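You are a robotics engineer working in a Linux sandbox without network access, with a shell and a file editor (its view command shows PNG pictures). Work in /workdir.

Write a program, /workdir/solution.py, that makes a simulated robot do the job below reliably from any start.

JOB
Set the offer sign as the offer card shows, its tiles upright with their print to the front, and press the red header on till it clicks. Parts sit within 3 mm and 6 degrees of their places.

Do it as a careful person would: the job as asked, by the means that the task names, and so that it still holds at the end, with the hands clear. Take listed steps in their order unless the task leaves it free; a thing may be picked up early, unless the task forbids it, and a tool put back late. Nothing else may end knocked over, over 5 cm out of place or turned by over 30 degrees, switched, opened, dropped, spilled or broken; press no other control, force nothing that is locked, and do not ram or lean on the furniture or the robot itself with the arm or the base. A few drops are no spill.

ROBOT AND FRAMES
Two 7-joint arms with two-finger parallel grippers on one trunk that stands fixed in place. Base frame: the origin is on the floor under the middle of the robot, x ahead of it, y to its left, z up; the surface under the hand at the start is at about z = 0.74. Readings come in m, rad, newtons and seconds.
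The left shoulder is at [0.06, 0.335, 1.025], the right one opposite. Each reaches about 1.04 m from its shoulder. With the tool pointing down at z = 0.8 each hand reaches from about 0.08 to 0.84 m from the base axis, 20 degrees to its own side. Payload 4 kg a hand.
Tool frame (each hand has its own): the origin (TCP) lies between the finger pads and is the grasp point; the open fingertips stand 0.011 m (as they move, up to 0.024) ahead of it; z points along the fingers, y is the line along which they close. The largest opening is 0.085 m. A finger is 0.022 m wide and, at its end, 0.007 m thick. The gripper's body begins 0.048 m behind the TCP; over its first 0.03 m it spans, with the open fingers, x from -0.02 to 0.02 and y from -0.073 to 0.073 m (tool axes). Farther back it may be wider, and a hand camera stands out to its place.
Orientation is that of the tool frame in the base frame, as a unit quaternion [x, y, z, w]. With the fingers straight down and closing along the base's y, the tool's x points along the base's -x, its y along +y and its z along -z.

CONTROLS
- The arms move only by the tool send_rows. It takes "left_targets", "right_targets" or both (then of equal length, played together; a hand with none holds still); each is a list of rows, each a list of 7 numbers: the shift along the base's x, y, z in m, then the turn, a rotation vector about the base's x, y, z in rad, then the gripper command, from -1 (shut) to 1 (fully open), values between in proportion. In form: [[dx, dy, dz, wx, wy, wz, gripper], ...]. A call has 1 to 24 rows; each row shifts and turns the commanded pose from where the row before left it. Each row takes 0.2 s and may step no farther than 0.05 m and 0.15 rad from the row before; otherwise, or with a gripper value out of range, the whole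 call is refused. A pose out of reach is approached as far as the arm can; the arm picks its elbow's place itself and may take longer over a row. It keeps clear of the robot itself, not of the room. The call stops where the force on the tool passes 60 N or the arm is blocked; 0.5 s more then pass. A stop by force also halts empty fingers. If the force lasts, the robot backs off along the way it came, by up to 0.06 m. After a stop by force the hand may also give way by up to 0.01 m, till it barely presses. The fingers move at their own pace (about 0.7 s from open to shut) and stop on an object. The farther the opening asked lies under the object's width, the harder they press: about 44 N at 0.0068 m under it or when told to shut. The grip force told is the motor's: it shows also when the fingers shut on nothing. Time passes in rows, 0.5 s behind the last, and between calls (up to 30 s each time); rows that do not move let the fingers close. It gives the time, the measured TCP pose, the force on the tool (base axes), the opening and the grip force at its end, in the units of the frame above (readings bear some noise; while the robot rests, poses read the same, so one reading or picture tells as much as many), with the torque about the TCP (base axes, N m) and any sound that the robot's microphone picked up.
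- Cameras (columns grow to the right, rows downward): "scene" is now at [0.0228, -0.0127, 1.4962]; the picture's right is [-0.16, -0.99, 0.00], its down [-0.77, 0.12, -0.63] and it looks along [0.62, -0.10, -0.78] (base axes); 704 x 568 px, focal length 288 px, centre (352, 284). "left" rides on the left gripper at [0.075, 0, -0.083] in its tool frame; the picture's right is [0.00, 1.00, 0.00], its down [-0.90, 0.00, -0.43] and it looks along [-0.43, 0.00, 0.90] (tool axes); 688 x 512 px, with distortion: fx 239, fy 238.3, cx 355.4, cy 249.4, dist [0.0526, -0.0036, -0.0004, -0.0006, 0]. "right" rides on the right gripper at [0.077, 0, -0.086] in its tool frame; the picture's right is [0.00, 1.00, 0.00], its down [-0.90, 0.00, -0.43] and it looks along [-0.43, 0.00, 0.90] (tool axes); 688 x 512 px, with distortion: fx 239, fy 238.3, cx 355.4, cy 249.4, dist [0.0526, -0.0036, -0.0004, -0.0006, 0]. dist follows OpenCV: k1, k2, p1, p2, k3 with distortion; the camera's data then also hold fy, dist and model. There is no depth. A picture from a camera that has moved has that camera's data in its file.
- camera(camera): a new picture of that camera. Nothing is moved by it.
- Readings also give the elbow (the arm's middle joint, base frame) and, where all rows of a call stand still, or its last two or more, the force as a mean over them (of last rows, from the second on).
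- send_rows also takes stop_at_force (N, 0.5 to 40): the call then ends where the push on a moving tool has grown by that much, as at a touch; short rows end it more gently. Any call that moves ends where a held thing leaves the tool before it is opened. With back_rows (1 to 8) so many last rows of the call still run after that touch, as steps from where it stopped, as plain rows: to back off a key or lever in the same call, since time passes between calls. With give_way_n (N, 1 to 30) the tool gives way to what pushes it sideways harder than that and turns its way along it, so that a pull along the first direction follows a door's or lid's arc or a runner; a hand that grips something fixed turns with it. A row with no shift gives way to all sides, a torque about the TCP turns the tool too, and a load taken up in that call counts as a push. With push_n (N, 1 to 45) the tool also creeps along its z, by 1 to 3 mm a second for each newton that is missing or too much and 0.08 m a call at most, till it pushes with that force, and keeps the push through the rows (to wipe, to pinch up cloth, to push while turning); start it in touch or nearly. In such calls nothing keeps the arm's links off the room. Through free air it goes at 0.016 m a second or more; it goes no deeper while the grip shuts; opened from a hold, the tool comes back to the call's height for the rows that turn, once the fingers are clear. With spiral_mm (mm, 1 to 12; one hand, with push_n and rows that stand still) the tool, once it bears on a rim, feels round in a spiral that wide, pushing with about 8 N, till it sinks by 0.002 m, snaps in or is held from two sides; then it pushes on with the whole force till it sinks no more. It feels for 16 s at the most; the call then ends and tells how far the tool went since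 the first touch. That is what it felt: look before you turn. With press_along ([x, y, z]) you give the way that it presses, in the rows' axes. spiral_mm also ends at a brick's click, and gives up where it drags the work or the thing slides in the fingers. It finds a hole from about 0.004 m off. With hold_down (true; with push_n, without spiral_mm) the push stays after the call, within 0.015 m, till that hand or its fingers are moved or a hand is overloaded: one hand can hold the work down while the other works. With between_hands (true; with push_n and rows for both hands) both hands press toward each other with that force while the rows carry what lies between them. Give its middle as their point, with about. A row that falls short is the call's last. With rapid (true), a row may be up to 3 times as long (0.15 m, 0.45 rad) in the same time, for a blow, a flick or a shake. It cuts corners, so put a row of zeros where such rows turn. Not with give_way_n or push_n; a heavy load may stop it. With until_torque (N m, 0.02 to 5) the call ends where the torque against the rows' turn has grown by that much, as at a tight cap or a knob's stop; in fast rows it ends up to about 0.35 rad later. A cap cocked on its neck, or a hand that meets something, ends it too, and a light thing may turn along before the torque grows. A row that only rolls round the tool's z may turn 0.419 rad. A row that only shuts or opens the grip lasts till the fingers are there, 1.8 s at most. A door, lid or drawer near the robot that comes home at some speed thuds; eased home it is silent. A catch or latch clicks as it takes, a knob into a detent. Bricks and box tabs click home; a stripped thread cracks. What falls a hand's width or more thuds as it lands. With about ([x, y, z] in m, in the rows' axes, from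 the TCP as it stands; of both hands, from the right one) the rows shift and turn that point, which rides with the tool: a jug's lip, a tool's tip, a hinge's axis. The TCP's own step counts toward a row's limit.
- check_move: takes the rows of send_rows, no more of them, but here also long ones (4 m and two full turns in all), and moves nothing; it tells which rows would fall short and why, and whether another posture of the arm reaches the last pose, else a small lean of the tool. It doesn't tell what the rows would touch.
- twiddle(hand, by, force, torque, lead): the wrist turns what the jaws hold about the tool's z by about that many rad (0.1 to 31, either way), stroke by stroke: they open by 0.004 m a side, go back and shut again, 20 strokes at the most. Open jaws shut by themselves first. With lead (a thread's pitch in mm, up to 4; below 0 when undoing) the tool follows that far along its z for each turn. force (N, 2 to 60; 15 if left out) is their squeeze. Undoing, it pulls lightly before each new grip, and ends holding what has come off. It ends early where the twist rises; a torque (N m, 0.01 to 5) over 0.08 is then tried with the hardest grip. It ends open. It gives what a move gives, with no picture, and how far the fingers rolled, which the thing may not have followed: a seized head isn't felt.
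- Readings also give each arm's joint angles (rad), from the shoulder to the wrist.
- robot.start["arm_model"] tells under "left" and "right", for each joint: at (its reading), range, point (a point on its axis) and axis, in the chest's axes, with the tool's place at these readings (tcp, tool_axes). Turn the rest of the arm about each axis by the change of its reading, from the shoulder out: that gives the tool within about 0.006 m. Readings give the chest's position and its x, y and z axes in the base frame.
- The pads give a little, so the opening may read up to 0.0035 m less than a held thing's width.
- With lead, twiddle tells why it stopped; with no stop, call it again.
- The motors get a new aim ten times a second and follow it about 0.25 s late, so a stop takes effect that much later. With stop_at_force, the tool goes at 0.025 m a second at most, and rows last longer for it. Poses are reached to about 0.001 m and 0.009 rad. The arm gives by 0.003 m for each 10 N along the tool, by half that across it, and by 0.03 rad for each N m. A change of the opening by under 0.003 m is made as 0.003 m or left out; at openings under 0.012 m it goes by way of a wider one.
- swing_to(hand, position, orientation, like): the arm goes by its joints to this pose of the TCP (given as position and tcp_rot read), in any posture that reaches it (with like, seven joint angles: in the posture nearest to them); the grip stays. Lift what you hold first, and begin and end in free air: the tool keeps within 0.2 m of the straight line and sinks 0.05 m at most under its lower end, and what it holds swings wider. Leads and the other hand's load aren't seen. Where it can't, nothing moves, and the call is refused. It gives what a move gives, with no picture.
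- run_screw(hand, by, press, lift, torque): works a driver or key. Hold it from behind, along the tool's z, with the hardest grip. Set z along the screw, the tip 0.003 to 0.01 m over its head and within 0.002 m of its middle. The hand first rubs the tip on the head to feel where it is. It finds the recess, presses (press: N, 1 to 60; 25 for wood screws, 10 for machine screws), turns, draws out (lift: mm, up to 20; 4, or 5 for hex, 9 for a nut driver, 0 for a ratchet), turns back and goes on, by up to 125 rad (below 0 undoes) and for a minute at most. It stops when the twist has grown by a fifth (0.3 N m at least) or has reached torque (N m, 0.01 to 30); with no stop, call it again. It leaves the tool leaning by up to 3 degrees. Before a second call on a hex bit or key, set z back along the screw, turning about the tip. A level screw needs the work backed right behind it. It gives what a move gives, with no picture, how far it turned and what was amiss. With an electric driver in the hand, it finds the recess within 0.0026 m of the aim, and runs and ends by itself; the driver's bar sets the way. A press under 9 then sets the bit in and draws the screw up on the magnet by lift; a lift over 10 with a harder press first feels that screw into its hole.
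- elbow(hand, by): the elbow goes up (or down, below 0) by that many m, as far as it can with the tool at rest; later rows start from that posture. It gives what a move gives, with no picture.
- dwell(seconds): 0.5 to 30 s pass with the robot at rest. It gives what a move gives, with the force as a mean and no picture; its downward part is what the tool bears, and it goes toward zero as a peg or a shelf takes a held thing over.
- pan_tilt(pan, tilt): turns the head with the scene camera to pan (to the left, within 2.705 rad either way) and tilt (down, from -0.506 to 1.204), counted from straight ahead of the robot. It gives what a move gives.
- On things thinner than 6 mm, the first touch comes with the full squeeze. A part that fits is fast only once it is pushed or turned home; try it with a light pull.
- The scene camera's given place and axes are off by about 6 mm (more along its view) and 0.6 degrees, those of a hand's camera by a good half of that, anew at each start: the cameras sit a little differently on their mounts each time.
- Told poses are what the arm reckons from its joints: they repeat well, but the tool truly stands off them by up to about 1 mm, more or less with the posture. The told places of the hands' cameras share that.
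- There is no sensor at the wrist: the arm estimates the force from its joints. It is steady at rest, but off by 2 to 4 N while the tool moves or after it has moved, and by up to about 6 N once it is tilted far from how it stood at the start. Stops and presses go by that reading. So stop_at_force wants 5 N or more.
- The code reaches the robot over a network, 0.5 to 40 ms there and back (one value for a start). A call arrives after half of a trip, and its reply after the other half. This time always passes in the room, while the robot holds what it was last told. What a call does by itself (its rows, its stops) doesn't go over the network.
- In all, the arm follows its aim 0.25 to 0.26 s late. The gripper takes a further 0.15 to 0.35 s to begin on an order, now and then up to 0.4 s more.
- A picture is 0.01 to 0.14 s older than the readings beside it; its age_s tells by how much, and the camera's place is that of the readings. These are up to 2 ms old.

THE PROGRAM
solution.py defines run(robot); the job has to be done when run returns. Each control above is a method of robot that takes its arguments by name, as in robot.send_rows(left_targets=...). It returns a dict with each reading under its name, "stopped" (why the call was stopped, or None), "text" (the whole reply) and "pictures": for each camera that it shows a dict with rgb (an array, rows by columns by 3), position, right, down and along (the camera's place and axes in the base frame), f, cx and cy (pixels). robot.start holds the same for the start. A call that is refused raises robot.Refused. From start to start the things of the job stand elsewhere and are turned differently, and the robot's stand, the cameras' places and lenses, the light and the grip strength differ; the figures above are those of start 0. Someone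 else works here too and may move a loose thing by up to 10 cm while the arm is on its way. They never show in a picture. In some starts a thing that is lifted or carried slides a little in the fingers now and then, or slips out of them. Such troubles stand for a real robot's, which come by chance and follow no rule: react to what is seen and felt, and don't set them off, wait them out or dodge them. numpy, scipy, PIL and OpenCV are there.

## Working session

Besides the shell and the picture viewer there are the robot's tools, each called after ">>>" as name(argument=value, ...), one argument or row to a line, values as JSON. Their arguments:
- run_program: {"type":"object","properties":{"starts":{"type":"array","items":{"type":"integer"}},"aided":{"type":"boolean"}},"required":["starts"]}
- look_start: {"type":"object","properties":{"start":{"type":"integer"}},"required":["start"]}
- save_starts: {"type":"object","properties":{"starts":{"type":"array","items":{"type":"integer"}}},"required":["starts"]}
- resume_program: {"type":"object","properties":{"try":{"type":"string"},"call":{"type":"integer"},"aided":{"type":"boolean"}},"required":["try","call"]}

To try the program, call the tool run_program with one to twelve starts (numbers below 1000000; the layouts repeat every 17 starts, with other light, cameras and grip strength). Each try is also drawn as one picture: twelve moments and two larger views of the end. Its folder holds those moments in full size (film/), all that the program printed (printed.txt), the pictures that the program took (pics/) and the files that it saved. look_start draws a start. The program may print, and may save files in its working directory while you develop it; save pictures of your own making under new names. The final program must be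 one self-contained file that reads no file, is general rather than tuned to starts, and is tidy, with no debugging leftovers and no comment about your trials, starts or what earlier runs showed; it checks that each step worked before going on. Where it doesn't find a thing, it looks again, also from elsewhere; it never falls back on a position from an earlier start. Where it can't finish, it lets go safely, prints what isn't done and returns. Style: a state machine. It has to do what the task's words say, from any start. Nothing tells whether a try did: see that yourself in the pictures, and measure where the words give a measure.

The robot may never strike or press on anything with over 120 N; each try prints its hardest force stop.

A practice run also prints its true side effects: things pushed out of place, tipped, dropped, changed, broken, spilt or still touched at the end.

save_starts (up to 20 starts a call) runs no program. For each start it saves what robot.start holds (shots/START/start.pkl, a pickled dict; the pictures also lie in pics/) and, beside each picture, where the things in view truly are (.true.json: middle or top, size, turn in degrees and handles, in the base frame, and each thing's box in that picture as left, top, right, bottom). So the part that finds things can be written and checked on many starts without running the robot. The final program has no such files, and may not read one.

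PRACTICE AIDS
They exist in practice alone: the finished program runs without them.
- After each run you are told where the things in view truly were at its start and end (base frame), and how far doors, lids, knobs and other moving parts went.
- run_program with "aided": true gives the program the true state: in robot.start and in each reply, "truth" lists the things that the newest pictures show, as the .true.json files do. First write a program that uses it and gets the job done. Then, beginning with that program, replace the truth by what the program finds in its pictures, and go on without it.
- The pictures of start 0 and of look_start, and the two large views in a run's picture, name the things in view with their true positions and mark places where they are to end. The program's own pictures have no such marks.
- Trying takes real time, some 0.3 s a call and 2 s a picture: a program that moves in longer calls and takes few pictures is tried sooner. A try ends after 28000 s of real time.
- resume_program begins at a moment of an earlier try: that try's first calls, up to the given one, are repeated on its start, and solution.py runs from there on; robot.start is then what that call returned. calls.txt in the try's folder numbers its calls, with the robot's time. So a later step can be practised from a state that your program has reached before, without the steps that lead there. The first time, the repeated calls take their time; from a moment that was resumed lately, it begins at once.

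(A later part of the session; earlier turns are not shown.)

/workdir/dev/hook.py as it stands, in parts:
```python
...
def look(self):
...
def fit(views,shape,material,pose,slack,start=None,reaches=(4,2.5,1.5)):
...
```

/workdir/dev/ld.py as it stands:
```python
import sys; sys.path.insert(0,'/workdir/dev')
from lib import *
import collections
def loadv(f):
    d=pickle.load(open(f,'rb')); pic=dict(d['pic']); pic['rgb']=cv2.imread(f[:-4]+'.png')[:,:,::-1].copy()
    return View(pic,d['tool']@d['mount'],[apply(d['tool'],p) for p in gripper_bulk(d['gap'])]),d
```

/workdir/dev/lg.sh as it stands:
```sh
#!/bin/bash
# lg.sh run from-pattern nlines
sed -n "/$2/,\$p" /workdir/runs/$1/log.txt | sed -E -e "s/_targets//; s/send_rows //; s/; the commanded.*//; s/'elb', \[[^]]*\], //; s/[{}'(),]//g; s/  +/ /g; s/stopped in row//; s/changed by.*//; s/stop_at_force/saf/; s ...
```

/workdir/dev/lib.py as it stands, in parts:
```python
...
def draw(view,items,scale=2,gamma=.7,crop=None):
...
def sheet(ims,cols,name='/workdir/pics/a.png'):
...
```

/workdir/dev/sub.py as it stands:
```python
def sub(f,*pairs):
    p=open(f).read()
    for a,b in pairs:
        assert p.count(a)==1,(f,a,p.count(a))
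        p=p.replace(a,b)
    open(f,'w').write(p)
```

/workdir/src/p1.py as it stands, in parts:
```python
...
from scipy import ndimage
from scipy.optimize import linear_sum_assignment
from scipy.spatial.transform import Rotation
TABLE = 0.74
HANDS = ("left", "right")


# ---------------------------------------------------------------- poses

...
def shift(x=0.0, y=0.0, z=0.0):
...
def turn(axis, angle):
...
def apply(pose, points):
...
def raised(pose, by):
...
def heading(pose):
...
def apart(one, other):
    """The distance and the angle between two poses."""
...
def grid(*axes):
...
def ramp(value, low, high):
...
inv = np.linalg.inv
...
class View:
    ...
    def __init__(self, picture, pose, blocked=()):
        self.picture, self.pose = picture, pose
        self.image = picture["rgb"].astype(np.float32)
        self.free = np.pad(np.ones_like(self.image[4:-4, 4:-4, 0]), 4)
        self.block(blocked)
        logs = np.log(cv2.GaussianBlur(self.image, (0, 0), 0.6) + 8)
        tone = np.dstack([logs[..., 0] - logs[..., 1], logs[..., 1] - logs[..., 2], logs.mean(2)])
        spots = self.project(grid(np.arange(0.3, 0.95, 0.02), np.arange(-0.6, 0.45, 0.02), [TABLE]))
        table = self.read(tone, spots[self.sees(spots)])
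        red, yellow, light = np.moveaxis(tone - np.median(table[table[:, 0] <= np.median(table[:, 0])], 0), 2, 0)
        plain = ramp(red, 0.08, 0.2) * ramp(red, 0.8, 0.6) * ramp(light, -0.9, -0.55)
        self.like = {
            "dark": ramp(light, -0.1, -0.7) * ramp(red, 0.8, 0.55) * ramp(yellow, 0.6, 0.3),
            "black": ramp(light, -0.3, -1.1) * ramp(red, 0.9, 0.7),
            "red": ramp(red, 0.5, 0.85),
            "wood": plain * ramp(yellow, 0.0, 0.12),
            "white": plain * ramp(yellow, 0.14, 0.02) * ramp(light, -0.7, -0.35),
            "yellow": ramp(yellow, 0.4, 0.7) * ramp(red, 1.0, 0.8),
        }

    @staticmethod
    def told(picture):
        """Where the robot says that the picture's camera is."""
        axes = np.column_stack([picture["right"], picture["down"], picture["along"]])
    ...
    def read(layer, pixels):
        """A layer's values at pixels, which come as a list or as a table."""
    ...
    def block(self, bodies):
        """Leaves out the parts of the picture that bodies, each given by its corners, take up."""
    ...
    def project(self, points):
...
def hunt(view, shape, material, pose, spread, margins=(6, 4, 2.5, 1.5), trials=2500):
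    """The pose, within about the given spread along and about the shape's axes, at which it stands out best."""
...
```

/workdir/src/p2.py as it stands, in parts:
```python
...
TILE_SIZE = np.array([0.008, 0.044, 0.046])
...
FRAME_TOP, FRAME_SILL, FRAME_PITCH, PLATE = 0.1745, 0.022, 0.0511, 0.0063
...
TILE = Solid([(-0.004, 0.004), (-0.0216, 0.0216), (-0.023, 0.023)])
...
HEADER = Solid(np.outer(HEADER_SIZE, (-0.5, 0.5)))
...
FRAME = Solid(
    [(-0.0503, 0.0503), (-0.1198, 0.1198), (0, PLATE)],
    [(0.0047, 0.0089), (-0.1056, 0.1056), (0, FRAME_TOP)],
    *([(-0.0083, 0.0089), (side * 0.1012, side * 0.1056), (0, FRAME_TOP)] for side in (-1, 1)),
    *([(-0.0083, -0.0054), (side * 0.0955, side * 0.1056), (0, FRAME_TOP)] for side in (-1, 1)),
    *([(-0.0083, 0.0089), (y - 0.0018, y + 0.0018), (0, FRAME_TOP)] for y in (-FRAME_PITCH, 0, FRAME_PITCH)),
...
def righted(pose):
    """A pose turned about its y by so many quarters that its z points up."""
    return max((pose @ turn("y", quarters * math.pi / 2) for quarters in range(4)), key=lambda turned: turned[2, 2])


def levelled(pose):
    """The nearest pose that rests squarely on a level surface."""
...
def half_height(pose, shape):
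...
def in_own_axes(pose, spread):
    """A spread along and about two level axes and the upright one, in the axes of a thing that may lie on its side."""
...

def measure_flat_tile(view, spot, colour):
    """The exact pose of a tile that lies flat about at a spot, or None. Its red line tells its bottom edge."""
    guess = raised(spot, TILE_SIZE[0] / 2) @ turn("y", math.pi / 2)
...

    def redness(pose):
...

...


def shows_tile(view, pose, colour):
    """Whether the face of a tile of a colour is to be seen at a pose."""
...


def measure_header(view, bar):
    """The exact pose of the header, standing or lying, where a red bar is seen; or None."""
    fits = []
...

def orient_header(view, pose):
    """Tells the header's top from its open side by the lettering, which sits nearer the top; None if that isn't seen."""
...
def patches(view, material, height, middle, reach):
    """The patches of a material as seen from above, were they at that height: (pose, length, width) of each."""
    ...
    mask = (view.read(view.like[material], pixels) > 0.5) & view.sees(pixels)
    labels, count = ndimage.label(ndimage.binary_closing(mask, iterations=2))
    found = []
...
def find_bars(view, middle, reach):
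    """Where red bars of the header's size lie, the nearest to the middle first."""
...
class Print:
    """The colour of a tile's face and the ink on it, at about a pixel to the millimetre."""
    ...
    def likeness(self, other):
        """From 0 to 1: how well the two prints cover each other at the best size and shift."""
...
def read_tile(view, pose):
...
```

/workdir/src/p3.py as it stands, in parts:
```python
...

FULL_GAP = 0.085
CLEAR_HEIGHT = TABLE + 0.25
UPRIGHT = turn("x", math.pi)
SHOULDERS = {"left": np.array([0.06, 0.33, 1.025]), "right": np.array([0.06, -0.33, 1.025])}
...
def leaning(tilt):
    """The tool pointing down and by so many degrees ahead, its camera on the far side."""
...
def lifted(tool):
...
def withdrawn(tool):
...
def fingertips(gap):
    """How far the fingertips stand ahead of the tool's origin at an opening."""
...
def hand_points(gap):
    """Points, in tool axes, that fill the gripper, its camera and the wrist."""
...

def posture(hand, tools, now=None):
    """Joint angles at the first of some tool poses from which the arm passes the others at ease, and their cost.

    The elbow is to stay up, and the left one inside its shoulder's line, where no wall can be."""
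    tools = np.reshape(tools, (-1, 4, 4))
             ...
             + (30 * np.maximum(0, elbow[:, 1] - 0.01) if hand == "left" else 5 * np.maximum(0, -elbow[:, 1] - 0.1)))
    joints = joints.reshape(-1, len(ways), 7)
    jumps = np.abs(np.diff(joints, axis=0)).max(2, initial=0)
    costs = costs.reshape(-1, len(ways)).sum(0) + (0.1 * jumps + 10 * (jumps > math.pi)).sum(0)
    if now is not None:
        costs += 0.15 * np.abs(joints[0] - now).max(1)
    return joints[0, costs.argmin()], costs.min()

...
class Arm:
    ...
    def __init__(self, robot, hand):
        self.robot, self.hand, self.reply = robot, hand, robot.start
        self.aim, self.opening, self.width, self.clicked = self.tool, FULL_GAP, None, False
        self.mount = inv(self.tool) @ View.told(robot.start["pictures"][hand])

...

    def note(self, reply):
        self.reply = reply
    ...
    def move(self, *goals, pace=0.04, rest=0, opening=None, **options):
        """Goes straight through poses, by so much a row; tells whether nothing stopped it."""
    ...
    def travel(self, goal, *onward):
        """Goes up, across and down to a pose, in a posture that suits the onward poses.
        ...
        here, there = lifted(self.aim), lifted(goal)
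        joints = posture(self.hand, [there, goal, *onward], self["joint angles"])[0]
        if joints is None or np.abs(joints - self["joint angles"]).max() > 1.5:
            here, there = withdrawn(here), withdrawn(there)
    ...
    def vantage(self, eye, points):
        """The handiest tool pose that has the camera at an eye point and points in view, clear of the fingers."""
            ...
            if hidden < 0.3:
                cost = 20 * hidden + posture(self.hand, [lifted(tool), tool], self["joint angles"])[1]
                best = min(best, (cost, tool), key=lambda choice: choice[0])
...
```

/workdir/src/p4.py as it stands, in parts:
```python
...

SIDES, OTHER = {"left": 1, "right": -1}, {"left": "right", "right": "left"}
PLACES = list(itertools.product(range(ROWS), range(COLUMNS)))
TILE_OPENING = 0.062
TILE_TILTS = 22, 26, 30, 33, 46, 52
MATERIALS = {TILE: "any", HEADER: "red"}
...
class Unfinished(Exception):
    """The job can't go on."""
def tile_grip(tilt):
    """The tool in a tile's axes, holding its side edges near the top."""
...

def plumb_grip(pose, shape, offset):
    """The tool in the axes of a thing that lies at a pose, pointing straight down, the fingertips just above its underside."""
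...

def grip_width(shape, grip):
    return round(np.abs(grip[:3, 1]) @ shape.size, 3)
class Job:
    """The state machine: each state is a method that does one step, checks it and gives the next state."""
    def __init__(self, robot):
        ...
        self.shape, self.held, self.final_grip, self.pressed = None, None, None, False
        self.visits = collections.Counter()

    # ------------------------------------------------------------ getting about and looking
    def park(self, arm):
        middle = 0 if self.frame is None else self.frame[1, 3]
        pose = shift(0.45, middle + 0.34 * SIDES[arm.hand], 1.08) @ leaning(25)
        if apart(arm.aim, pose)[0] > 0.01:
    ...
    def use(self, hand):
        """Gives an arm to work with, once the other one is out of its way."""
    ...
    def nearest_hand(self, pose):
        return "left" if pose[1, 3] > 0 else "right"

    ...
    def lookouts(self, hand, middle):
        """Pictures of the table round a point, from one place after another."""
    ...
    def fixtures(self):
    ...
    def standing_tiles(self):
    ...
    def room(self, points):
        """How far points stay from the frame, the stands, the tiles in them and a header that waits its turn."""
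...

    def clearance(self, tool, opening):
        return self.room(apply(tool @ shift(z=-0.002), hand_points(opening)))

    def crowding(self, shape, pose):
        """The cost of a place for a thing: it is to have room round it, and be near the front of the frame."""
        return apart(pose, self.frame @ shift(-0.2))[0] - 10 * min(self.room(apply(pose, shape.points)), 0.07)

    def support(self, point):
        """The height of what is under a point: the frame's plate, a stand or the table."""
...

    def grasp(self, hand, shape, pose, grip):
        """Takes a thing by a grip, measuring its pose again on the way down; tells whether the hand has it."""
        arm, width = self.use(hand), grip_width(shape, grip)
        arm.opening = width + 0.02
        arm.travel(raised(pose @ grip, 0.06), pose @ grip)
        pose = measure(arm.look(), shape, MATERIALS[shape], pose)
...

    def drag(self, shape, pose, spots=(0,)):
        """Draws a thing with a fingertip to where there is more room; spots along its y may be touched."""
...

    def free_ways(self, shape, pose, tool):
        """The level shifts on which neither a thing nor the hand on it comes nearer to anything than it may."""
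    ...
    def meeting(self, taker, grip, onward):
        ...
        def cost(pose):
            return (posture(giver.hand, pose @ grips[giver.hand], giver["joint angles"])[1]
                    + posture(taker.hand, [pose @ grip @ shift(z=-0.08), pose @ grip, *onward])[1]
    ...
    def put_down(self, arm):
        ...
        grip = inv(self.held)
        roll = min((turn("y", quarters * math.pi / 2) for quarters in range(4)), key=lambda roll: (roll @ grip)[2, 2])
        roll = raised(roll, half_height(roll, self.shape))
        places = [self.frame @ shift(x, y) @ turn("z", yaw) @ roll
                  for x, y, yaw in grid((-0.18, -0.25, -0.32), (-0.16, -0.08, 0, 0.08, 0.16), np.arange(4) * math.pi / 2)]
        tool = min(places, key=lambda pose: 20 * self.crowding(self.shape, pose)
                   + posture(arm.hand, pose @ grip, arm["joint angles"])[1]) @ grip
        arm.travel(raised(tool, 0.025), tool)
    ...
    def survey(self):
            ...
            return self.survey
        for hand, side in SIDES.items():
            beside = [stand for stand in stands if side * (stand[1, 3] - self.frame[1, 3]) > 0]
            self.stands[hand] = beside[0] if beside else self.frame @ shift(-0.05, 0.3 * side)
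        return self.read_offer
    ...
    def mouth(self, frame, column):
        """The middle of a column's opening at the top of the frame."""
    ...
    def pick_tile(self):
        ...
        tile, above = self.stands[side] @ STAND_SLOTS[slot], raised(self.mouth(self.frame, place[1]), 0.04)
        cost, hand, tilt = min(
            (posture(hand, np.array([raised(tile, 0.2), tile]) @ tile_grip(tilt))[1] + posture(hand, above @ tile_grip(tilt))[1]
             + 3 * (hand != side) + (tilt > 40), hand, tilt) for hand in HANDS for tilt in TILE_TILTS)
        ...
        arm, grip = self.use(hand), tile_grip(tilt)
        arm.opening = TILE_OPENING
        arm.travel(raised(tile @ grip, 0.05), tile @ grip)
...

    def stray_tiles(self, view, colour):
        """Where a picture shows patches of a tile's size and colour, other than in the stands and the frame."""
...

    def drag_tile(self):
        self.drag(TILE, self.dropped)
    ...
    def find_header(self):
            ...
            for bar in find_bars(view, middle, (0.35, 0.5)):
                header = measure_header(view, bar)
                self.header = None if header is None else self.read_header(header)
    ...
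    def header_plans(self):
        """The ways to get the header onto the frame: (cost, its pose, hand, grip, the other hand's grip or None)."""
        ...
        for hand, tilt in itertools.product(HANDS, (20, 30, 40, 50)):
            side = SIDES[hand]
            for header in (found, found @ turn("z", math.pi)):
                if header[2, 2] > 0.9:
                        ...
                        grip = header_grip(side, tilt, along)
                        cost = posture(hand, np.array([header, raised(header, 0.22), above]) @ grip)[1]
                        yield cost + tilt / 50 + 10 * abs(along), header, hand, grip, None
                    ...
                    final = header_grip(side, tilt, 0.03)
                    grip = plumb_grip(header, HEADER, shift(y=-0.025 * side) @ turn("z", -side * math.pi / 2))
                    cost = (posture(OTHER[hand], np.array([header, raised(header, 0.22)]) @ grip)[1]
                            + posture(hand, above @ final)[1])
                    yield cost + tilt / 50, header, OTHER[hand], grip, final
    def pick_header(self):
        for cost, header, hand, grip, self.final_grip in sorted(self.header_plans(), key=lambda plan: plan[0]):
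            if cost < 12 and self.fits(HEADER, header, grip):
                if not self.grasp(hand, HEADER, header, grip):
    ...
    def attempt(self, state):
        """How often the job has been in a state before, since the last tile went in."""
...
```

```bash
cd /workdir && bash dev/lg.sh 019_start1 "v111_find" 230 | grep -E "STATE (drag|pick_dr|shift|find_st)|saf|push_n|fit TILE" | cut -c1-140 | head -52;  python3 dev/sheet.py pics/a.png 4 0.9 0.8 170,40,520,330 $(ls runs/019_start1/v*dropped*.png | sed -n '7,22p')
```

```text
 fit TILE any 1.0 [-0.7 -0.3 -0.2 -7.3 -0. -0.3] at [0.629 0.0304 0.751 ]
STATE pick_dropped_tile after call 111 t 250.2 open 11
STATE drag_tile after call 111 t 250.2 open 11
 #115 left: 13 saf: 6 t 264.6 l [0.6197 0.03 0.7806] F [0.1 2.5 2.2] gap 0.0 [-1.2 -0.6 0.6]  13  the force on the tool 
 #116 left: 23 push_n: 12 press_along: [0 0 -1] t 269.7 l [0.5738 -0.0899 0.7644] F [1.0 8.0 12.3] gap 0.0 [-1.5 -0.8 0.8] 
 fit TILE any 0.87 [ -0.4 -0.2 -1.4 -12.1 -0. -0.2] at [ 0.6132 -0.0236 0.7444]
STATE pick_dropped_tile after call 132 t 301.4 open 11
STATE drag_tile after call 132 t 301.4 open 11
 #136 right: 12 saf: 6 t 316.8 r [0.6034 -0.0224 0.7791] F [1.0 3.1 2.9] gap 0.0 [-1.1 -0.5 0.4]  12  the force on the tool 
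 #137 right: 15 push_n: 12 press_along: [0 0 -1] t 320.3 r [0.5717 -0.1009 0.7649] F [3.0 8.6 11.9] gap 0.0 [-0.7 -0.7 0.1] 
 fit TILE any 0.78 [-0.3 -0.1 1.1 4. 0.1 0.2] at [ 0.6048 -0.0348 0.7443]
STATE pick_dropped_tile after call 152 t 353.0 open 11
STATE drag_tile after call 152 t 353.0 open 11
 #156 right: 12 saf: 6 t 367.0 r [0.5956 -0.0352 0.7778] F [-0.5 1.7 3.5] gap 0.0 [-1.1 -0.5 0.4]  11  the force on the tool 
 #157 right: 10 push_n: 12 press_along: [0 0 -1] t 369.5 r [0.5727 -0.0894 0.765] F [0.6 5.8 3.6] gap 0.0 [-0.8 -0.7 0.2] 
 fit TILE any 1.0 [ -0.3 0.6 -1.6 -43.4 -0.1 -0.2] at [ 0.5971 -0.034 0.7443]
STATE pick_dropped_tile after call 169 t 399.1 open 11
STATE drag_tile after call 169 t 399.1 open 11
 #173 right: 12 saf: 6 t 413.2 r [0.5887 -0.0329 0.7729] F [1.2 1.8 2.5] gap 0.0 [-1.1 -0.5 0.4]  12  the force on the tool 
 #174 right: 8 push_n: 12 press_along: [0 0 -1] t 415.3 r [0.5725 -0.0724 0.7727] F [1.9 3.7 12.9] gap 0.0 [-0.9 -0.6 0.2] 
 fit TILE any 1.0 [ 0.1 1.4 -1.9 -16.1 -0. -0. ] at [ 0.5808 -0.0741 0.7439]
STATE pick_dropped_tile after call 186 t 444.4 open 11
 fit TILE any 0.75 [ 0.4 1.9 -0.5 -3.6 0.4 -0.4] at [ 0.5827 -0.0737 0.7436]
 #191 right: 7 saf: 10 t 458.2 r [0.5826 -0.0736 0.7624] F [0.5 0.9 1.3] gap 0.066 [0.1 0.9 2.6] 
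 fit TILE any 0.67 [ 0.9 2.1 0.2 1.7 0.6 -0.6] at [ 0.5848 -0.0739 0.7431]
STATE shift_tile after call 194 t 461.2 open 11
 #198 right: 8 saf: 7 t 469.6 r [0.4189 -0.06 0.7628] F [0.7 0.3 2.4] gap 0.046 [0.3 0.6 2.3]  8  the force on the tool 
 fit TILE any 0.36 [ 0. 0.3 -1.1 34.6 0. 0.1] at [ 0.4193 -0.0672 0.744 ]
STATE drag_tile after call 217 t 504.0 open 11
 #223 left: 12 saf: 6 t 522.4 l [0.4311 -0.0622 0.772] F [1.2 1.5 1.1] gap 0.0 [0.0 0.8 -0.0]  12  the force on the tool 
 #224 left: 6 push_n: 12 press_along: [0 0 -1] t 524.1 l [0.4226 -0.0405 0.7718] F [0.7 -3.2 12.2] gap 0.0 [0.0 0.7 -0.0] 
STATE find_stand after call 261 t 573.3 open 11
STATE find_stand after call 302 t 636.3 open 11
```

View /workdir/pics/a.png

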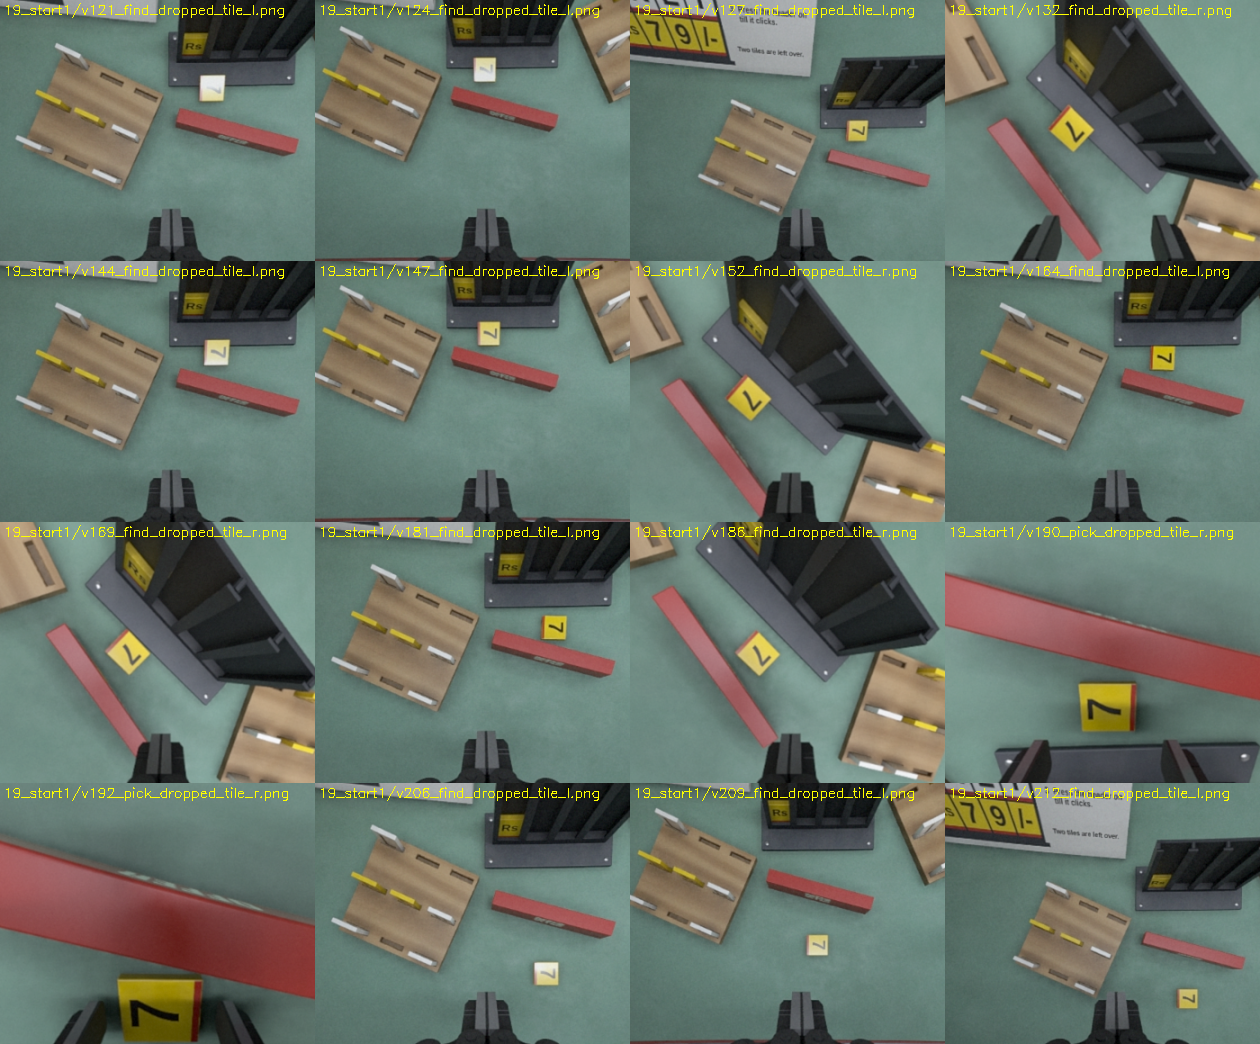

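```bash
cd /workdir && cat >> dev/sub.py <<'E'
def between(f,a,b,new):
    s=open(f).read(); assert s.count(a)==1,(a,s.count(a)); i=s.index(a); j=s.index(b,i); open(f,'w').write(s[:i]+new+s[j:])
P1,P2,P3,P4=[f'/workdir/src/p{k}.py' for k in (1,2,3,4)]
E
cat > /tmp/e4.py <<'E'
import sys,re; sys.path.insert(0,'/workdir/dev')
from sub import *
sub(P1,('import linear_sum_assignment','import linear_sum_assignment, linprog'),
('''ramp(red, 1.0, 0.8),
        }
''','''ramp(red, 1.0, 0.8),
        }
        glaring = plain * ramp(red - 0.25 * yellow, 0.34, 0.29)
        self.like["tile"] = (np.max([self.like["white"], self.like["yellow"], glaring], 0)
                             * ramp(light + 0.5 * yellow, -0.25, -0.05))
'''))
between(P2,'def measure_flat_tile','def shows_tile','''def measure_flat_tile(view, spot, settle):
    """The exact pose of a tile that lies about at a spot, or None. Its red line tells its bottom edge."""
    guess = hunt(view, TILE, "tile", spot, (0, 0.012, 0.012, 0.8, 0, 0), (4, 2.5, 1.5, 1))
    guess = hunt(view, TILE, "tile", settle(TILE, guess), (0, 0.005, 0.005, 0.1, 0, 0), (2, 1.5, 1), 700)
    line = grid([-TILE_SIZE[0] / 2], np.linspace(-0.015, 0.015, 11), (-0.023, -0.022, -0.021, -0.02))

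    def redness(pose):
        red, green, _ = view.read(view.image, view.project(apply(pose, line))).mean(0) + 8
        return red / green

    guess, share = fit([view], TILE, "any", guess, (0.001, 0.002, 0.002, 0.05, 0.005, 0.005), reaches=(2.5, 1.5))
    return max((guess @ turn("x", angle) for angle in QUARTERS), key=redness) if share > 0.55 else None


''')
between(P2,'def measure_header','def orient_header','''def measure_header(view, bar, settle):
    """The exact pose of the header, standing or lying, where a red bar is seen; or None."""
    fits = []
    for roll in QUARTERS[:2]:
        guess = bar @ turn("y", roll)
        for reach in (0.015, 0.008):
            guess = hunt(view, HEADER, "red", settle(HEADER, guess), in_own_axes(guess, (reach, reach, 0, 0, 0, 4 * reach)))
        fits.append(fit([view], HEADER, "red", guess, in_own_axes(guess, (0.005, 0.005, 0.0015, 0.02, 0.02, 0.03))))
    pose, share = max(fits, key=lambda found: found[1])
    return pose if share > 0.45 else None


''')
sub(P2,('max((pose @ turn("y", quarters * math.pi / 2) for quarters in range(4))','max((pose @ turn("y", angle) for angle in QUARTERS)'))
sub(P1,('HANDS = ("left", "right")\n','HANDS = ("left", "right")\nSIDES, OTHER = {"left": 1, "right": -1}, {"left": "right", "right": "left"}\nQUARTERS = np.arange(4) * math.pi / 2\n'))
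sub(P4,('SIDES, OTHER = {"left": 1, "right": -1}, {"left": "right", "right": "left"}\n',''))

sub(P3,('def posture(hand, tools, now=None):','def posture(hand, tools, now, middle):'),
('''    The elbow is to stay up, and the left one inside its shoulder's line, where no wall can be."""''',
'''    The elbow is to stay up, and the left one inside its shoulder's line, where no wall can be. The hand is not to
    go far beyond the middle between the arms."""'''),
('''    joints = joints.reshape(-1, len(ways), 7)
''','''    costs += sum(15 * np.maximum(0, SIDES[hand] * (middle - y) - 0.14) for y in (tools[:, 1, 3], (wrist + SHOULDERS[hand])[:, 1]))
    joints = joints.reshape(-1, len(ways), 7)
'''),
('''    if now is not None:
        costs += 0.15 * np.abs(joints[0] - now).max(1)
''','''    costs += 0.15 * np.abs(joints[0] - now).max(1)
'''),
('''        self.aim, self.opening, self.width, self.clicked = self.tool, FULL_GAP, None, False
''','''        self.aim, self.opening, self.width, self.clicked, self.middle = self.tool, FULL_GAP, None, False, 0.0
'''),
('''    def note(self, reply):''','''    def posture(self, *tools):
        return posture(self.hand, tools, self["joint angles"], self.middle)

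    def effort(self, *tools):
        return self.posture(*tools)[1]

    def note(self, reply):'''),
('''        joints = posture(self.hand, [there, goal, *onward], self["joint angles"])[0]
        if joints is None or''','''        joints = self.posture(there, goal, *onward)[0]
        if joints is None or'''),
('''            joints = posture(self.hand, [there, goal, *onward], self["joint angles"])[0]''','''            joints = self.posture(there, goal, *onward)[0]'''),
('posture(self.hand, [lifted(tool), tool], self["joint angles"])[1]','self.effort(lifted(tool), tool)'))

between(P4,'def plumb_grip','def grip_width','''def low_grip(pose, shape, offset, tilt=0):
    """The tool in the axes of a thing that lies at a pose, coming from above, the fingertips just over its underside."""
    grip = inv(pose) @ righted(pose) @ offset @ shift(z=0.001 - half_height(pose, shape)) @ leaning(tilt)
    return grip @ shift(FINGER_WIDTH / 2 * np.sign(tilt), 0, -fingertips(grip_width(shape, grip)))


''')
sub(P3,('FULL_GAP = 0.085\n','FULL_GAP, FINGER_WIDTH = 0.085, 0.022\n'))
sub(P4,('''        middle = 0 if self.frame is None else self.frame[1, 3]
        pose = shift(0.45, middle + 0.34''','''        pose = shift(0.45, arm.middle + 0.34'''),
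('''        for hand, side in SIDES.items():
            beside''','''        for hand, side in SIDES.items():
            self.arms[hand].middle = self.frame[1, 3]
            beside'''),
('''        return "left" if pose[1, 3] > 0 else "right"''','''        return "left" if pose[1, 3] > self.arms["left"].middle / 2 else "right"'''),
('TILE_OPENING = 0.062\n','TILE_OPENING, LEEWAY = 0.062, 0.014\n'),
('''        self.visits = collections.Counter()
''','''        self.visits, self.chance = collections.Counter(), np.random.default_rng(0)
'''))
between(P4,'    def clearance','    def crowding','''    def clearance(self, tool, opening):
        """How far the hand at a pose stays from the table and from what is on it."""
        points = apply(tool @ shift(z=-0.002), hand_points(opening))
        return min(self.room(points), points[:, 2].min() - TABLE)

''')
between(P4,'    def support','    def grasp','''    def support(self, points):
        """The heights of what is under points: the frame's plate, a stand or the table."""
        heights = np.zeros(len(points))
        for shape, pose in self.fixtures():
            length, width, height = shape.boxes[0, :, 1]
            heights[(np.abs(apply(inv(pose), points)[:, :2]) < (length, width)).all(1)] = height
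        return TABLE + heights

    def settled(self, shape, pose):
        """How a thing seen at a pose rests: with its middle as low as what is under it allows, or level on the frame."""
        pose = levelled(pose)
        if pose[2, 3] > TABLE + FRAME_TOP / 2:
            return pose
        flat = righted(pose)
        length, width, height = np.abs(inv(flat) @ pose)[:3, :3] @ shape.size / 2
        spots = grid(np.linspace(-1, 1, 15) * (length - 0.002), np.linspace(-1, 1, 25) * (width - 0.002), [1])
        along, across, bottom = linprog((0, 0, 1), -spots, -self.support(apply(flat, spots)), bounds=(None, None)).x
        tipped = flat @ shift(z=bottom - flat[2, 3]) @ turn("x", math.atan(across)) @ turn("y", -math.atan(along))
        return shift(*pose[:2, 3] - (tipped @ shift(z=height))[:2, 3]) @ tipped @ shift(z=height) @ inv(flat) @ pose

    # ------------------------------------------------------------ handling things that lie about

    def ranked(self, plans):
        """The workable plans by their cost, which is their first part; repeated hindrances shake the order."""
        shake = 2 * max(0, self.attempt(self.recover))
        return sorted((plan for plan in plans if plan[0] < 12), key=lambda plan: plan[0] + shake * self.chance.random())

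    def fits(self, shape, pose, grip):
        width = grip_width(shape, grip)
        return self.clearance(pose @ grip, width + LEEWAY) > 0.0015 and self.clearance(pose @ grip, width) > 0

''')
sub(P4,('arm.opening = width + 0.02\n','arm.opening = width + LEEWAY\n'))
between(P4,'    def drag(self','    def free_ways','''    def drag_plans(self, shape, pose, spots):
        """The ways to set a fingertip on a thing: (cost, hand, tool, the height of the touch)."""
        for hand, spot, tilt, yaw in itertools.product(HANDS, spots, (0, 25, 45), range(-90, 91, 45)):
            top = (righted(pose) @ shift(0, spot, half_height(pose, shape)))[:3, 3]
            tool = shift(*top) @ turn("z", math.radians(yaw)) @ leaning(tilt)
            tool = tool @ shift(FINGER_WIDTH / 2 * np.sign(tilt), 0, -fingertips(0))
            clearance = self.clearance(raised(tool, 0.015), 0)
            if clearance > 0.003:
                yield self.arms[hand].effort(lifted(tool), tool) + 20 * abs(spot) + 0.01 / clearance, hand, tool, top[2]

    def drag(self, shape, pose, spots=(0,)):
        """Draws a thing with a fingertip to where there is more room; spots along its y may be touched."""
        plans = self.ranked(self.drag_plans(shape, pose, spots))
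        if not plans:
            raise Unfinished("a part lies where the fingers can't get at it")
        _, hand, tool, top = plans[0]
        way = min(self.free_ways(shape, pose, tool), key=lambda way: self.crowding(shape, way @ pose))
        arm = self.use(hand)
        arm.opening = 0
        arm.travel(raised(tool, 0.045), tool, way @ tool)
        if not arm.move(raised(tool, TABLE + 0.002 - top), pace=0.004, stop_at_force=6):
            arm.move(way @ arm.aim, pace=0.006, push_n=12, press_along=[0, 0, -1])
        arm.move(raised(arm.tool, 0.05))

''')
between(P4,'            return (posture(giver.hand','                    + sum(5','''            return (giver.effort(pose @ grips[giver.hand]) + taker.effort(pose @ grip @ shift(z=-0.08), pose @ grip, *onward)
''')
sub(P4,('roll = min((turn("y", quarters * math.pi / 2) for quarters in range(4)),','roll = min((turn("y", angle) for angle in QUARTERS),'),
('np.arange(4) * math.pi / 2)]','QUARTERS)]'),
('''20 * self.crowding(self.shape, pose)
                   + posture(arm.hand, pose @ grip, arm["joint angles"])[1]) @ grip''','''20 * self.crowding(self.shape, pose) + arm.effort(pose @ grip)) @ grip'''))
between(P4,'        cost, hand, tilt = min(\n','        arm.opening = TILE_OPENING','''        arm = self.use(side)
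        grip = tile_grip(min(TILE_TILTS, key=lambda tilt: (tilt > 40) + arm.effort(above @ tile_grip(tilt))
                             + arm.effort(*np.array([raised(tile, 0.2), tile]) @ tile_grip(tilt))))
''')
between(P4,'    def stray_tiles','    def drag_tile','''    def stray_tiles(self, view):
        """How tiles would lie where a picture shows patches of their size and colours outside the slots and the frame."""
        view.block([apply(self.frame, FRAME.corners[1:].reshape(-1, 3))])
        view.block(apply(tile, TILE.corners[0] * (2.2, 1.25, 1.25)) for tile in self.standing_tiles())
        return [self.settled(TILE, pose @ turn("y", math.pi / 2))
                for pose, length, _ in patches(view, "tile", TABLE + 0.012, self.frame @ shift(-0.14), (0.3, 0.48))
                if 0.028 < length < 0.08]

    def find_dropped_tile(self):
        side = self.sources[self.open_places[0]][0]
        middle, inspected = self.frame @ shift(-0.1, 0.12 * SIDES[side]), []
        for view in itertools.chain(self.lookouts(side, middle), self.lookouts(OTHER[side], self.frame)):
            self.header = next(iter(find_bars(view, middle, (0.35, 0.5))), self.header)
            for spot in sorted(self.stray_tiles(view), key=lambda spot: apart(spot, middle)[0]):
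                if all(apart(spot, other)[0] > 0.03 for other in inspected):
                    inspected.append(spot)
                    state = self.inspect(spot)
                    if state:
                        return state
        return self.find_stand

    def inspect(self, spot):
        """Looks at a spot from several sides, as a face may glare, and gives the state for the wanted tile if it is there."""
        arm, wanted, sightings, lying = self.use(self.nearest_hand(spot)), self.card[self.open_places[0]], [], []
        for back, aside in ((0.1, 0.1), (0.1, -0.1), (0, 0)):
            eye = np.array([min(spot[0, 3] - back, 0.72), spot[1, 3] + aside * SIDES[arm.hand], CLEAR_HEIGHT + 0.08])
            tool = arm.vantage(eye, spot[:3, 3] + grid((-0.05, 0.05), (-0.05, 0.05), [0]))
            if tool is None:
                continue
            arm.travel(tool)
            view = arm.look()
            for near in self.stray_tiles(view):
                if apart(near, spot)[0] < 0.035:
                    sightings.append(near)
                    tile = measure_flat_tile(view, near, self.settled)
                    if tile is not None:
                        shown = read_tile(view, tile)
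                        lying.append((tile, shown.inked))
                        if shown.likeness(wanted) > 0.85 - 0.02 * self.attempt(self.find_dropped_tile):
                            self.dropped, self.face_up = tile, True
                            return self.pick_dropped_tile
        if len(lying) > 1 and not any(inked for _, inked in lying):
            self.dropped, self.face_up = lying[-1][0], False
            return self.pick_dropped_tile
        if len(sightings) > 1 and len(lying) < 2:
            self.dropped = sightings[-1]
            return self.drag_tile
        return None

    def tile_plans(self, tile):
        """The ways to take up a tile that lies at a pose: (cost, hand, grip, the state that follows)."""
        above = raised(self.mouth(self.frame, self.open_places[0][1]), 0.04)
        for hand, arm in self.arms.items():
            if self.face_up and tile[2, 0] < -0.999:
                grip = low_grip(tile, TILE, shift(0.014))
                cost = arm.effort(lifted(tile @ grip), tile @ grip) + arm.effort(withdrawn(above @ grip), above @ grip)
                yield cost, hand, grip, self.carry_tile
            for angle, tilt, lift in itertools.product(QUARTERS, (0, 20, -20, 38, -38), (0, 0.0015, 0.003)):
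                grip = low_grip(tile, TILE, shift(z=lift) @ turn("z", angle), tilt)
                cost = arm.effort(lifted(tile @ grip), tile @ grip) + abs(tilt) / 20 + 800 * lift
                if self.face_up or tilt or lift or tile[2, 0] > -0.999:
                    yield cost + 4, hand, grip, self.shift_tile
                else:
                    yield cost, hand, grip, self.turn_tile

    def pick_dropped_tile(self):
        tile = self.settled(TILE, self.dropped)
        for _, hand, grip, onward in self.ranked(self.tile_plans(tile)):
            if self.fits(TILE, tile, grip):
                if self.grasp(hand, TILE, tile, grip):
                    return onward
                return self.drag_tile if self.attempt(self.pick_dropped_tile) % 2 else self.find_dropped_tile
        return self.drag_tile

''')
sub(P4,('measure_header(view, bar)','measure_header(view, bar, self.settled)'),
('''            side = SIDES[hand]
            for header in (found''','''            arm, other, side = self.arms[hand], self.arms[OTHER[hand]], SIDES[hand]
            for header in (found'''),
('posture(hand, np.array([header, raised(header, 0.22), above]) @ grip)[1]','arm.effort(*np.array([header, raised(header, 0.22)]) @ grip) + arm.effort(above @ grip)'),
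('plumb_grip(header, HEADER,','low_grip(header, HEADER,'),
('''(posture(OTHER[hand], np.array([header, raised(header, 0.22)]) @ grip)[1]
                            + posture(hand, above @ final)[1])''','''other.effort(*np.array([header, raised(header, 0.22)]) @ grip) + arm.effort(above @ final)'''),
('''        for cost, header, hand, grip, self.final_grip in sorted(self.header_plans(), key=lambda plan: plan[0]):
            if cost < 12 and self.fits''','''        for _, header, hand, grip, self.final_grip in self.ranked(self.header_plans()):
            if self.fits'''))
E
python3 /tmp/e4.py && grep -n "posture(" src/p4.py; cat > dev/d15.py <<'E'
import sys; sys.path.insert(0,'/workdir/dev')
from ld import *
def job_of(d):
    J=Job.__new__(Job); J.__dict__.update(d['job'])
    J.card={}
    for k,v in (d['job']['card'] or {}).items():
        p=Print.__new__(Print); p.__dict__.update(v); J.card[k]=p
    return J
if __name__=='__main__':
  ims=[]
  for f in sys.argv[1:]:
    v,d=loadv(f); J=job_of(d); s=f.split('/')[1][4:]+' '+f.split('/')[2][:4]+':'
    for sp in J.stray_tiles(v):
        t=measure_flat_tile(v,sp,J.settled); s+=f' {sp[:3,3].round(3)}'
        if t is not None:
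            p=read_tile(v,t); s+=f' -> {t[:3,3].round(3)} yaw {math.degrees(heading(t)):.0f} n{-t[2,0]:.3f} {p.colour[0]} ink {int(p.inked)} {p.likeness(J.card[J.open_places[0]]):.2f};'
    print(s)
E
python3 dev/d15.py $(ls runs/019_start0/v*find_dropped*.pkl | head -3) $(ls runs/019_start1/v*find_dropped*.pkl | head -26) $(ls runs/019_start2/v*find_dropped*.pkl | head -6)
```

```text
start0 v085: [ 0.557 -0.17   0.744] [ 0.605 -0.02   0.748] -> [ 0.607 -0.021  0.748] yaw -10 n0.985 w ink 1 0.00;
start0 v088: [ 0.498 -0.08   0.744] [ 0.567 -0.156  0.744] [ 0.606 -0.021  0.748] -> [ 0.611 -0.021  0.748] yaw -11 n0.981 y ink 1 0.95; [ 0.728 -0.371  0.756]
start0 v093: [ 0.606 -0.019  0.748] -> [ 0.609 -0.02   0.749] yaw -10 n0.982 y ink 1 0.97; [ 0.633 -0.512  0.757]
start1 v052: [ 0.742 -0.241  0.757]
start1 v055: [ 0.647 -0.435  0.76 ] -> [ 0.654 -0.436  0.761] yaw 125 n1.000 y ink 1 0.94;
start1 v108: [0.631 0.029 0.75 ] -> [0.633 0.031 0.75 ] yaw -76 n1.000 y ink 1 0.97;
start1 v111: [0.63  0.028 0.75 ] -> [0.629 0.03  0.751] yaw -77 n1.000 y ink 1 0.98;
start1 v121: [ 0.613 -0.024  0.748] -> [ 0.614 -0.024  0.748] yaw -90 n0.975 w ink 0 0.00;
start1 v124: [ 0.524 -0.152  0.744] [ 0.612 -0.023  0.748] -> [ 0.615 -0.023  0.749] yaw -90 n0.975 w ink 1 0.00; [ 0.744 -0.244  0.756]
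start1 v127: [0.492 0.153 0.76 ] [0.538 0.106 0.76 ] -> [0.541 0.122 0.76 ] yaw 155 n1.000 w ink 1 0.00; [ 0.613 -0.027  0.748] -> [ 0.614 -0.024  0.748] yaw -90 n0.975 y ink 1 0.97;
start1 v132: [ 0.613 -0.026  0.748] -> [ 0.613 -0.027  0.748] yaw -90 n0.975 y ink 1 0.97;
start1 v144: [ 0.605 -0.031  0.747] -> [ 0.604 -0.031  0.747] yaw -91 n0.985 w ink 1 0.00;
start1 v147: [ 0.604 -0.031  0.747] -> [ 0.607 -0.032  0.747] yaw -93 n0.984 w ink 1 0.00; [ 0.743 -0.243  0.756]
start1 v152: [ 0.605 -0.034  0.747] -> [ 0.605 -0.035  0.747] yaw -90 n0.985 y ink 1 0.97;
start1 v164: [ 0.594 -0.035  0.744]
start1 v169: [ 0.596 -0.036  0.744] -> [ 0.596 -0.037  0.743] yaw -91 n1.000 y ink 1 0.97;
start1 v181: [ 0.579 -0.071  0.744] -> [ 0.58  -0.074  0.744] yaw -92 n1.000 y ink 1 0.97;
start1 v186: [ 0.536 -0.035  0.744] [ 0.58  -0.075  0.744]
start1 v206: [ 0.416 -0.059  0.744] -> [ 0.417 -0.061  0.744] yaw -90 n1.000 w ink 1 0.00;
start1 v209: [ 0.416 -0.06   0.744]
start1 v212: [ 0.417 -0.059  0.744] -> [ 0.417 -0.066  0.744] yaw -89 n1.000 y ink 1 0.96; [0.495 0.151 0.76 ] [0.541 0.106 0.76 ] -> [0.539 0.123 0.76 ] yaw 157 n1.000 w ink 1 0.00; [ 0.658 -0.461  0.758]
start1 v217: [ 0.415 -0.06   0.744] -> [ 0.415 -0.063  0.744] yaw -90 n1.000 w ink 1 0.00; [ 0.525 -0.157  0.744] [ 0.785 -0.401  0.758]
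start1 v229: [ 0.406 -0.035  0.744] -> [ 0.405 -0.036  0.744] yaw -90 n1.000 w ink 1 0.00; [ 0.52  -0.157  0.744]
start1 v232: [ 0.406 -0.036  0.744] -> [ 0.406 -0.037  0.744] yaw -93 n1.000 w ink 1 0.00; [ 0.639 -0.461  0.76 ]
start1 v235: [ 0.407 -0.034  0.744] -> [ 0.406 -0.041  0.744] yaw -90 n1.000 y ink 1 0.97; [0.497 0.155 0.76 ] [0.54  0.104 0.76 ] -> [0.54  0.123 0.76 ] yaw 157 n1.000 w ink 1 0.00;
start1 v240: [ 0.405 -0.037  0.744] -> [ 0.406 -0.038  0.743] yaw -93 n1.000 w ink 1 0.00; [ 0.527 -0.155  0.744] [ 0.786 -0.405  0.757]
start1 v244: [ 0.407 -0.039  0.744] -> [ 0.405 -0.04   0.744] yaw -90 n1.000 y ink 1 0.97;
start1 v247: [ 0.405 -0.036  0.744]
start1 v251: [ 0.407 -0.037  0.744] -> [ 0.406 -0.04   0.744] yaw -90 n1.000 y ink 1 0.96; [ 0.505 -0.171  0.744]
start2 v051: [ 0.664 -0.248  0.757]
start2 v054: [ 0.664 -0.247  0.757]
start2 v057: [ 0.634 -0.311  0.76 ]
start2 v062: [ 0.518 -0.405  0.76 ] -> [ 0.522 -0.397  0.759] yaw 9 n1.000 y ink 1 0.94; [ 0.623 -0.     0.744]
start2 v068:
start2 v074: [ 0.664 -0.25   0.758]
```

```bash
cd /workdir && cat > dev/d16.py <<'E'
import sys; sys.path.insert(0,'/workdir/dev')
from d15 import *
ims=[]
for f in sys.argv[1:]:
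    v,d=loadv(f); J=job_of(d); J.stray_tiles(v)
    im=v.image[:,:,::-1].copy(); im[v.free==0]*=.45; m=v.like['tile']>.5; im[m&(v.free>0)]=(255,0,255); im[m&(v.free==0)]=(255,255,0)
    ims.append(cv2.resize(im[:300,60:660].astype(np.uint8),None,fx=1.05,fy=1.05))
sheet(ims,2)
E
python3 dev/d16.py runs/019_start0/v088*.pkl runs/019_start1/v127*.pkl runs/019_start1/v186*.pkl runs/019_start1/v209*.pkl runs/019_start2/v051*.pkl runs/019_start2/v068*.pkl
```

```text
(no output)
```

View /workdir/pics/a.png

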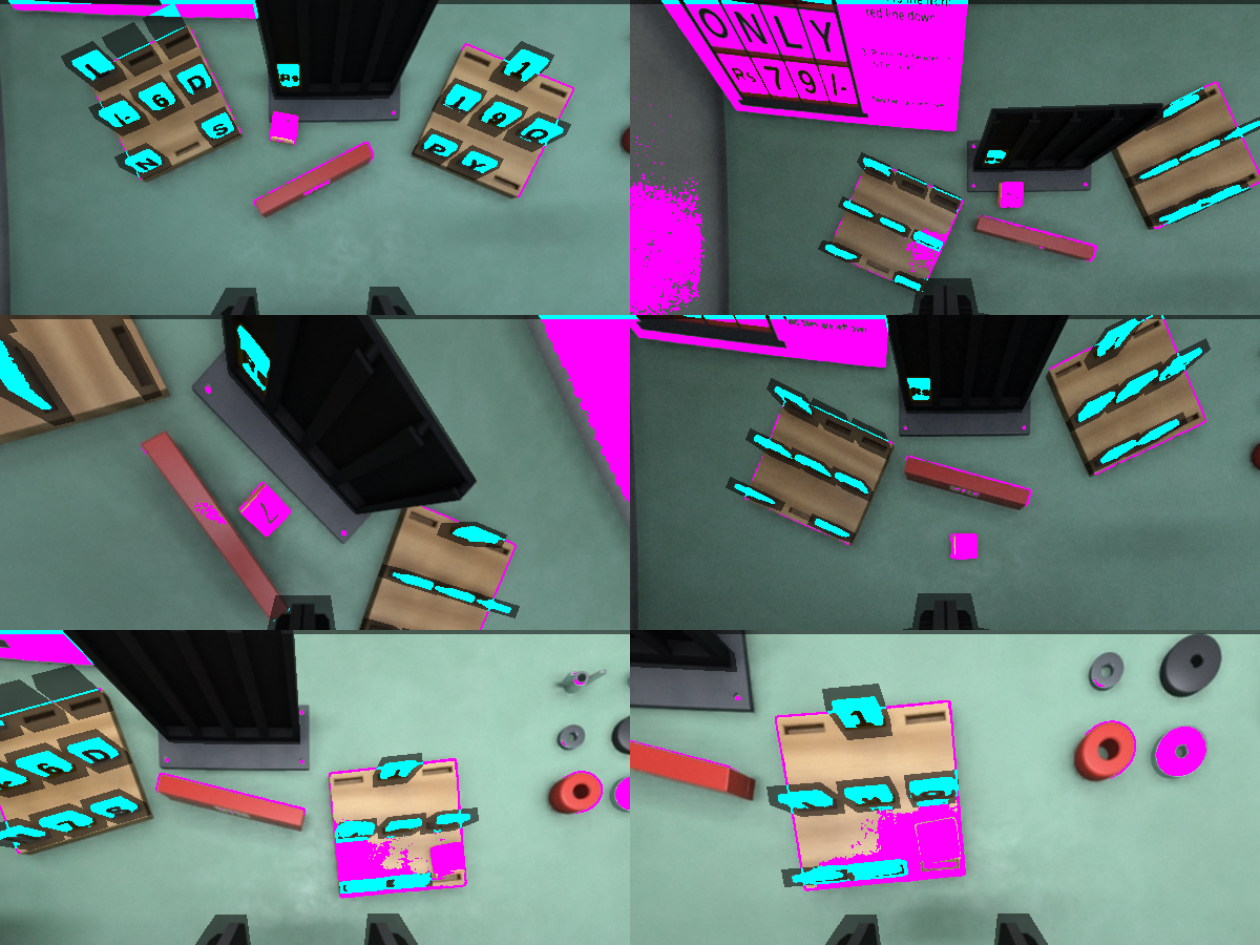

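```bash
cd /workdir && cat > /tmp/e5.py <<'E'
import sys,re; sys.path.insert(0,'/workdir/dev')
from sub import *
sub(P2,('ndimage.label(ndimage.binary_closing(mask, iterations=2))','ndimage.label(ndimage.binary_opening(ndimage.binary_closing(mask, iterations=2), iterations=2))'))
between(P4,'    def stray_tiles','    def find_dropped_tile','''    def stray_tiles(self, view):
        """How tiles would lie where a picture shows patches of their size and colour outside the slots and the frame."""
        view.block([apply(self.frame, FRAME.corners[1:].reshape(-1, 3))])
        view.block(apply(tile, TILE.corners[0] * (2.2, 1.25, 1.25)) for tile in self.standing_tiles())
        if self.header is not None:
            view.block([apply(self.header, HEADER.corners[0] * (1, 0.4, 1))])
        return [self.settled(TILE, pose @ turn("y", math.pi / 2))
                for material in (self.card[self.open_places[0]].colour, "tile")
                for pose, length, _ in patches(view, material, TABLE + 0.012, self.frame @ shift(-0.14), (0.3, 0.48))
                if 0.028 < length < 0.08]

''')
E
python3 /tmp/e5.py; cat > dev/d17.py <<'E'
import sys; sys.path.insert(0,'/workdir/dev')
from d15 import *
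import lib
ims=[]
for f in sys.argv[1:]:
    v,d=loadv(f); J=job_of(d); sp=J.stray_tiles(v)[0]
    g=hunt(v, TILE, "tile", sp, (0, 0.012, 0.012, 0.8, 0, 0), (4, 2.5, 1.5, 1))
    g2 = hunt(v, TILE, "tile", J.settled(TILE, g), (0, 0.005, 0.005, 0.1, 0, 0), (2, 1.5, 1), 700)
    g3,sh=fit([v], TILE, "any", g2, (0.001, 0.002, 0.002, 0.05, 0.005, 0.005), reaches=(2.5, 1.5)); print(sh,g3[:3,3])
    ims+= [draw(v,[(TILE,p)],5,1,(240,240)) for p in (sp,g,g3)]
sheet(ims,6)
E
python3 dev/d17.py runs/019_start1/v{164,186,209,247}_*.pkl
```

```text
0.75 [ 0.5965 -0.0339  0.7435]
0.5111111111111111 [ 0.5819 -0.0771  0.7433]
0.35294117647058826 [0.785  0.3106 0.7433]
0.5208333333333334 [ 0.4047 -0.0352  0.744 ]
```

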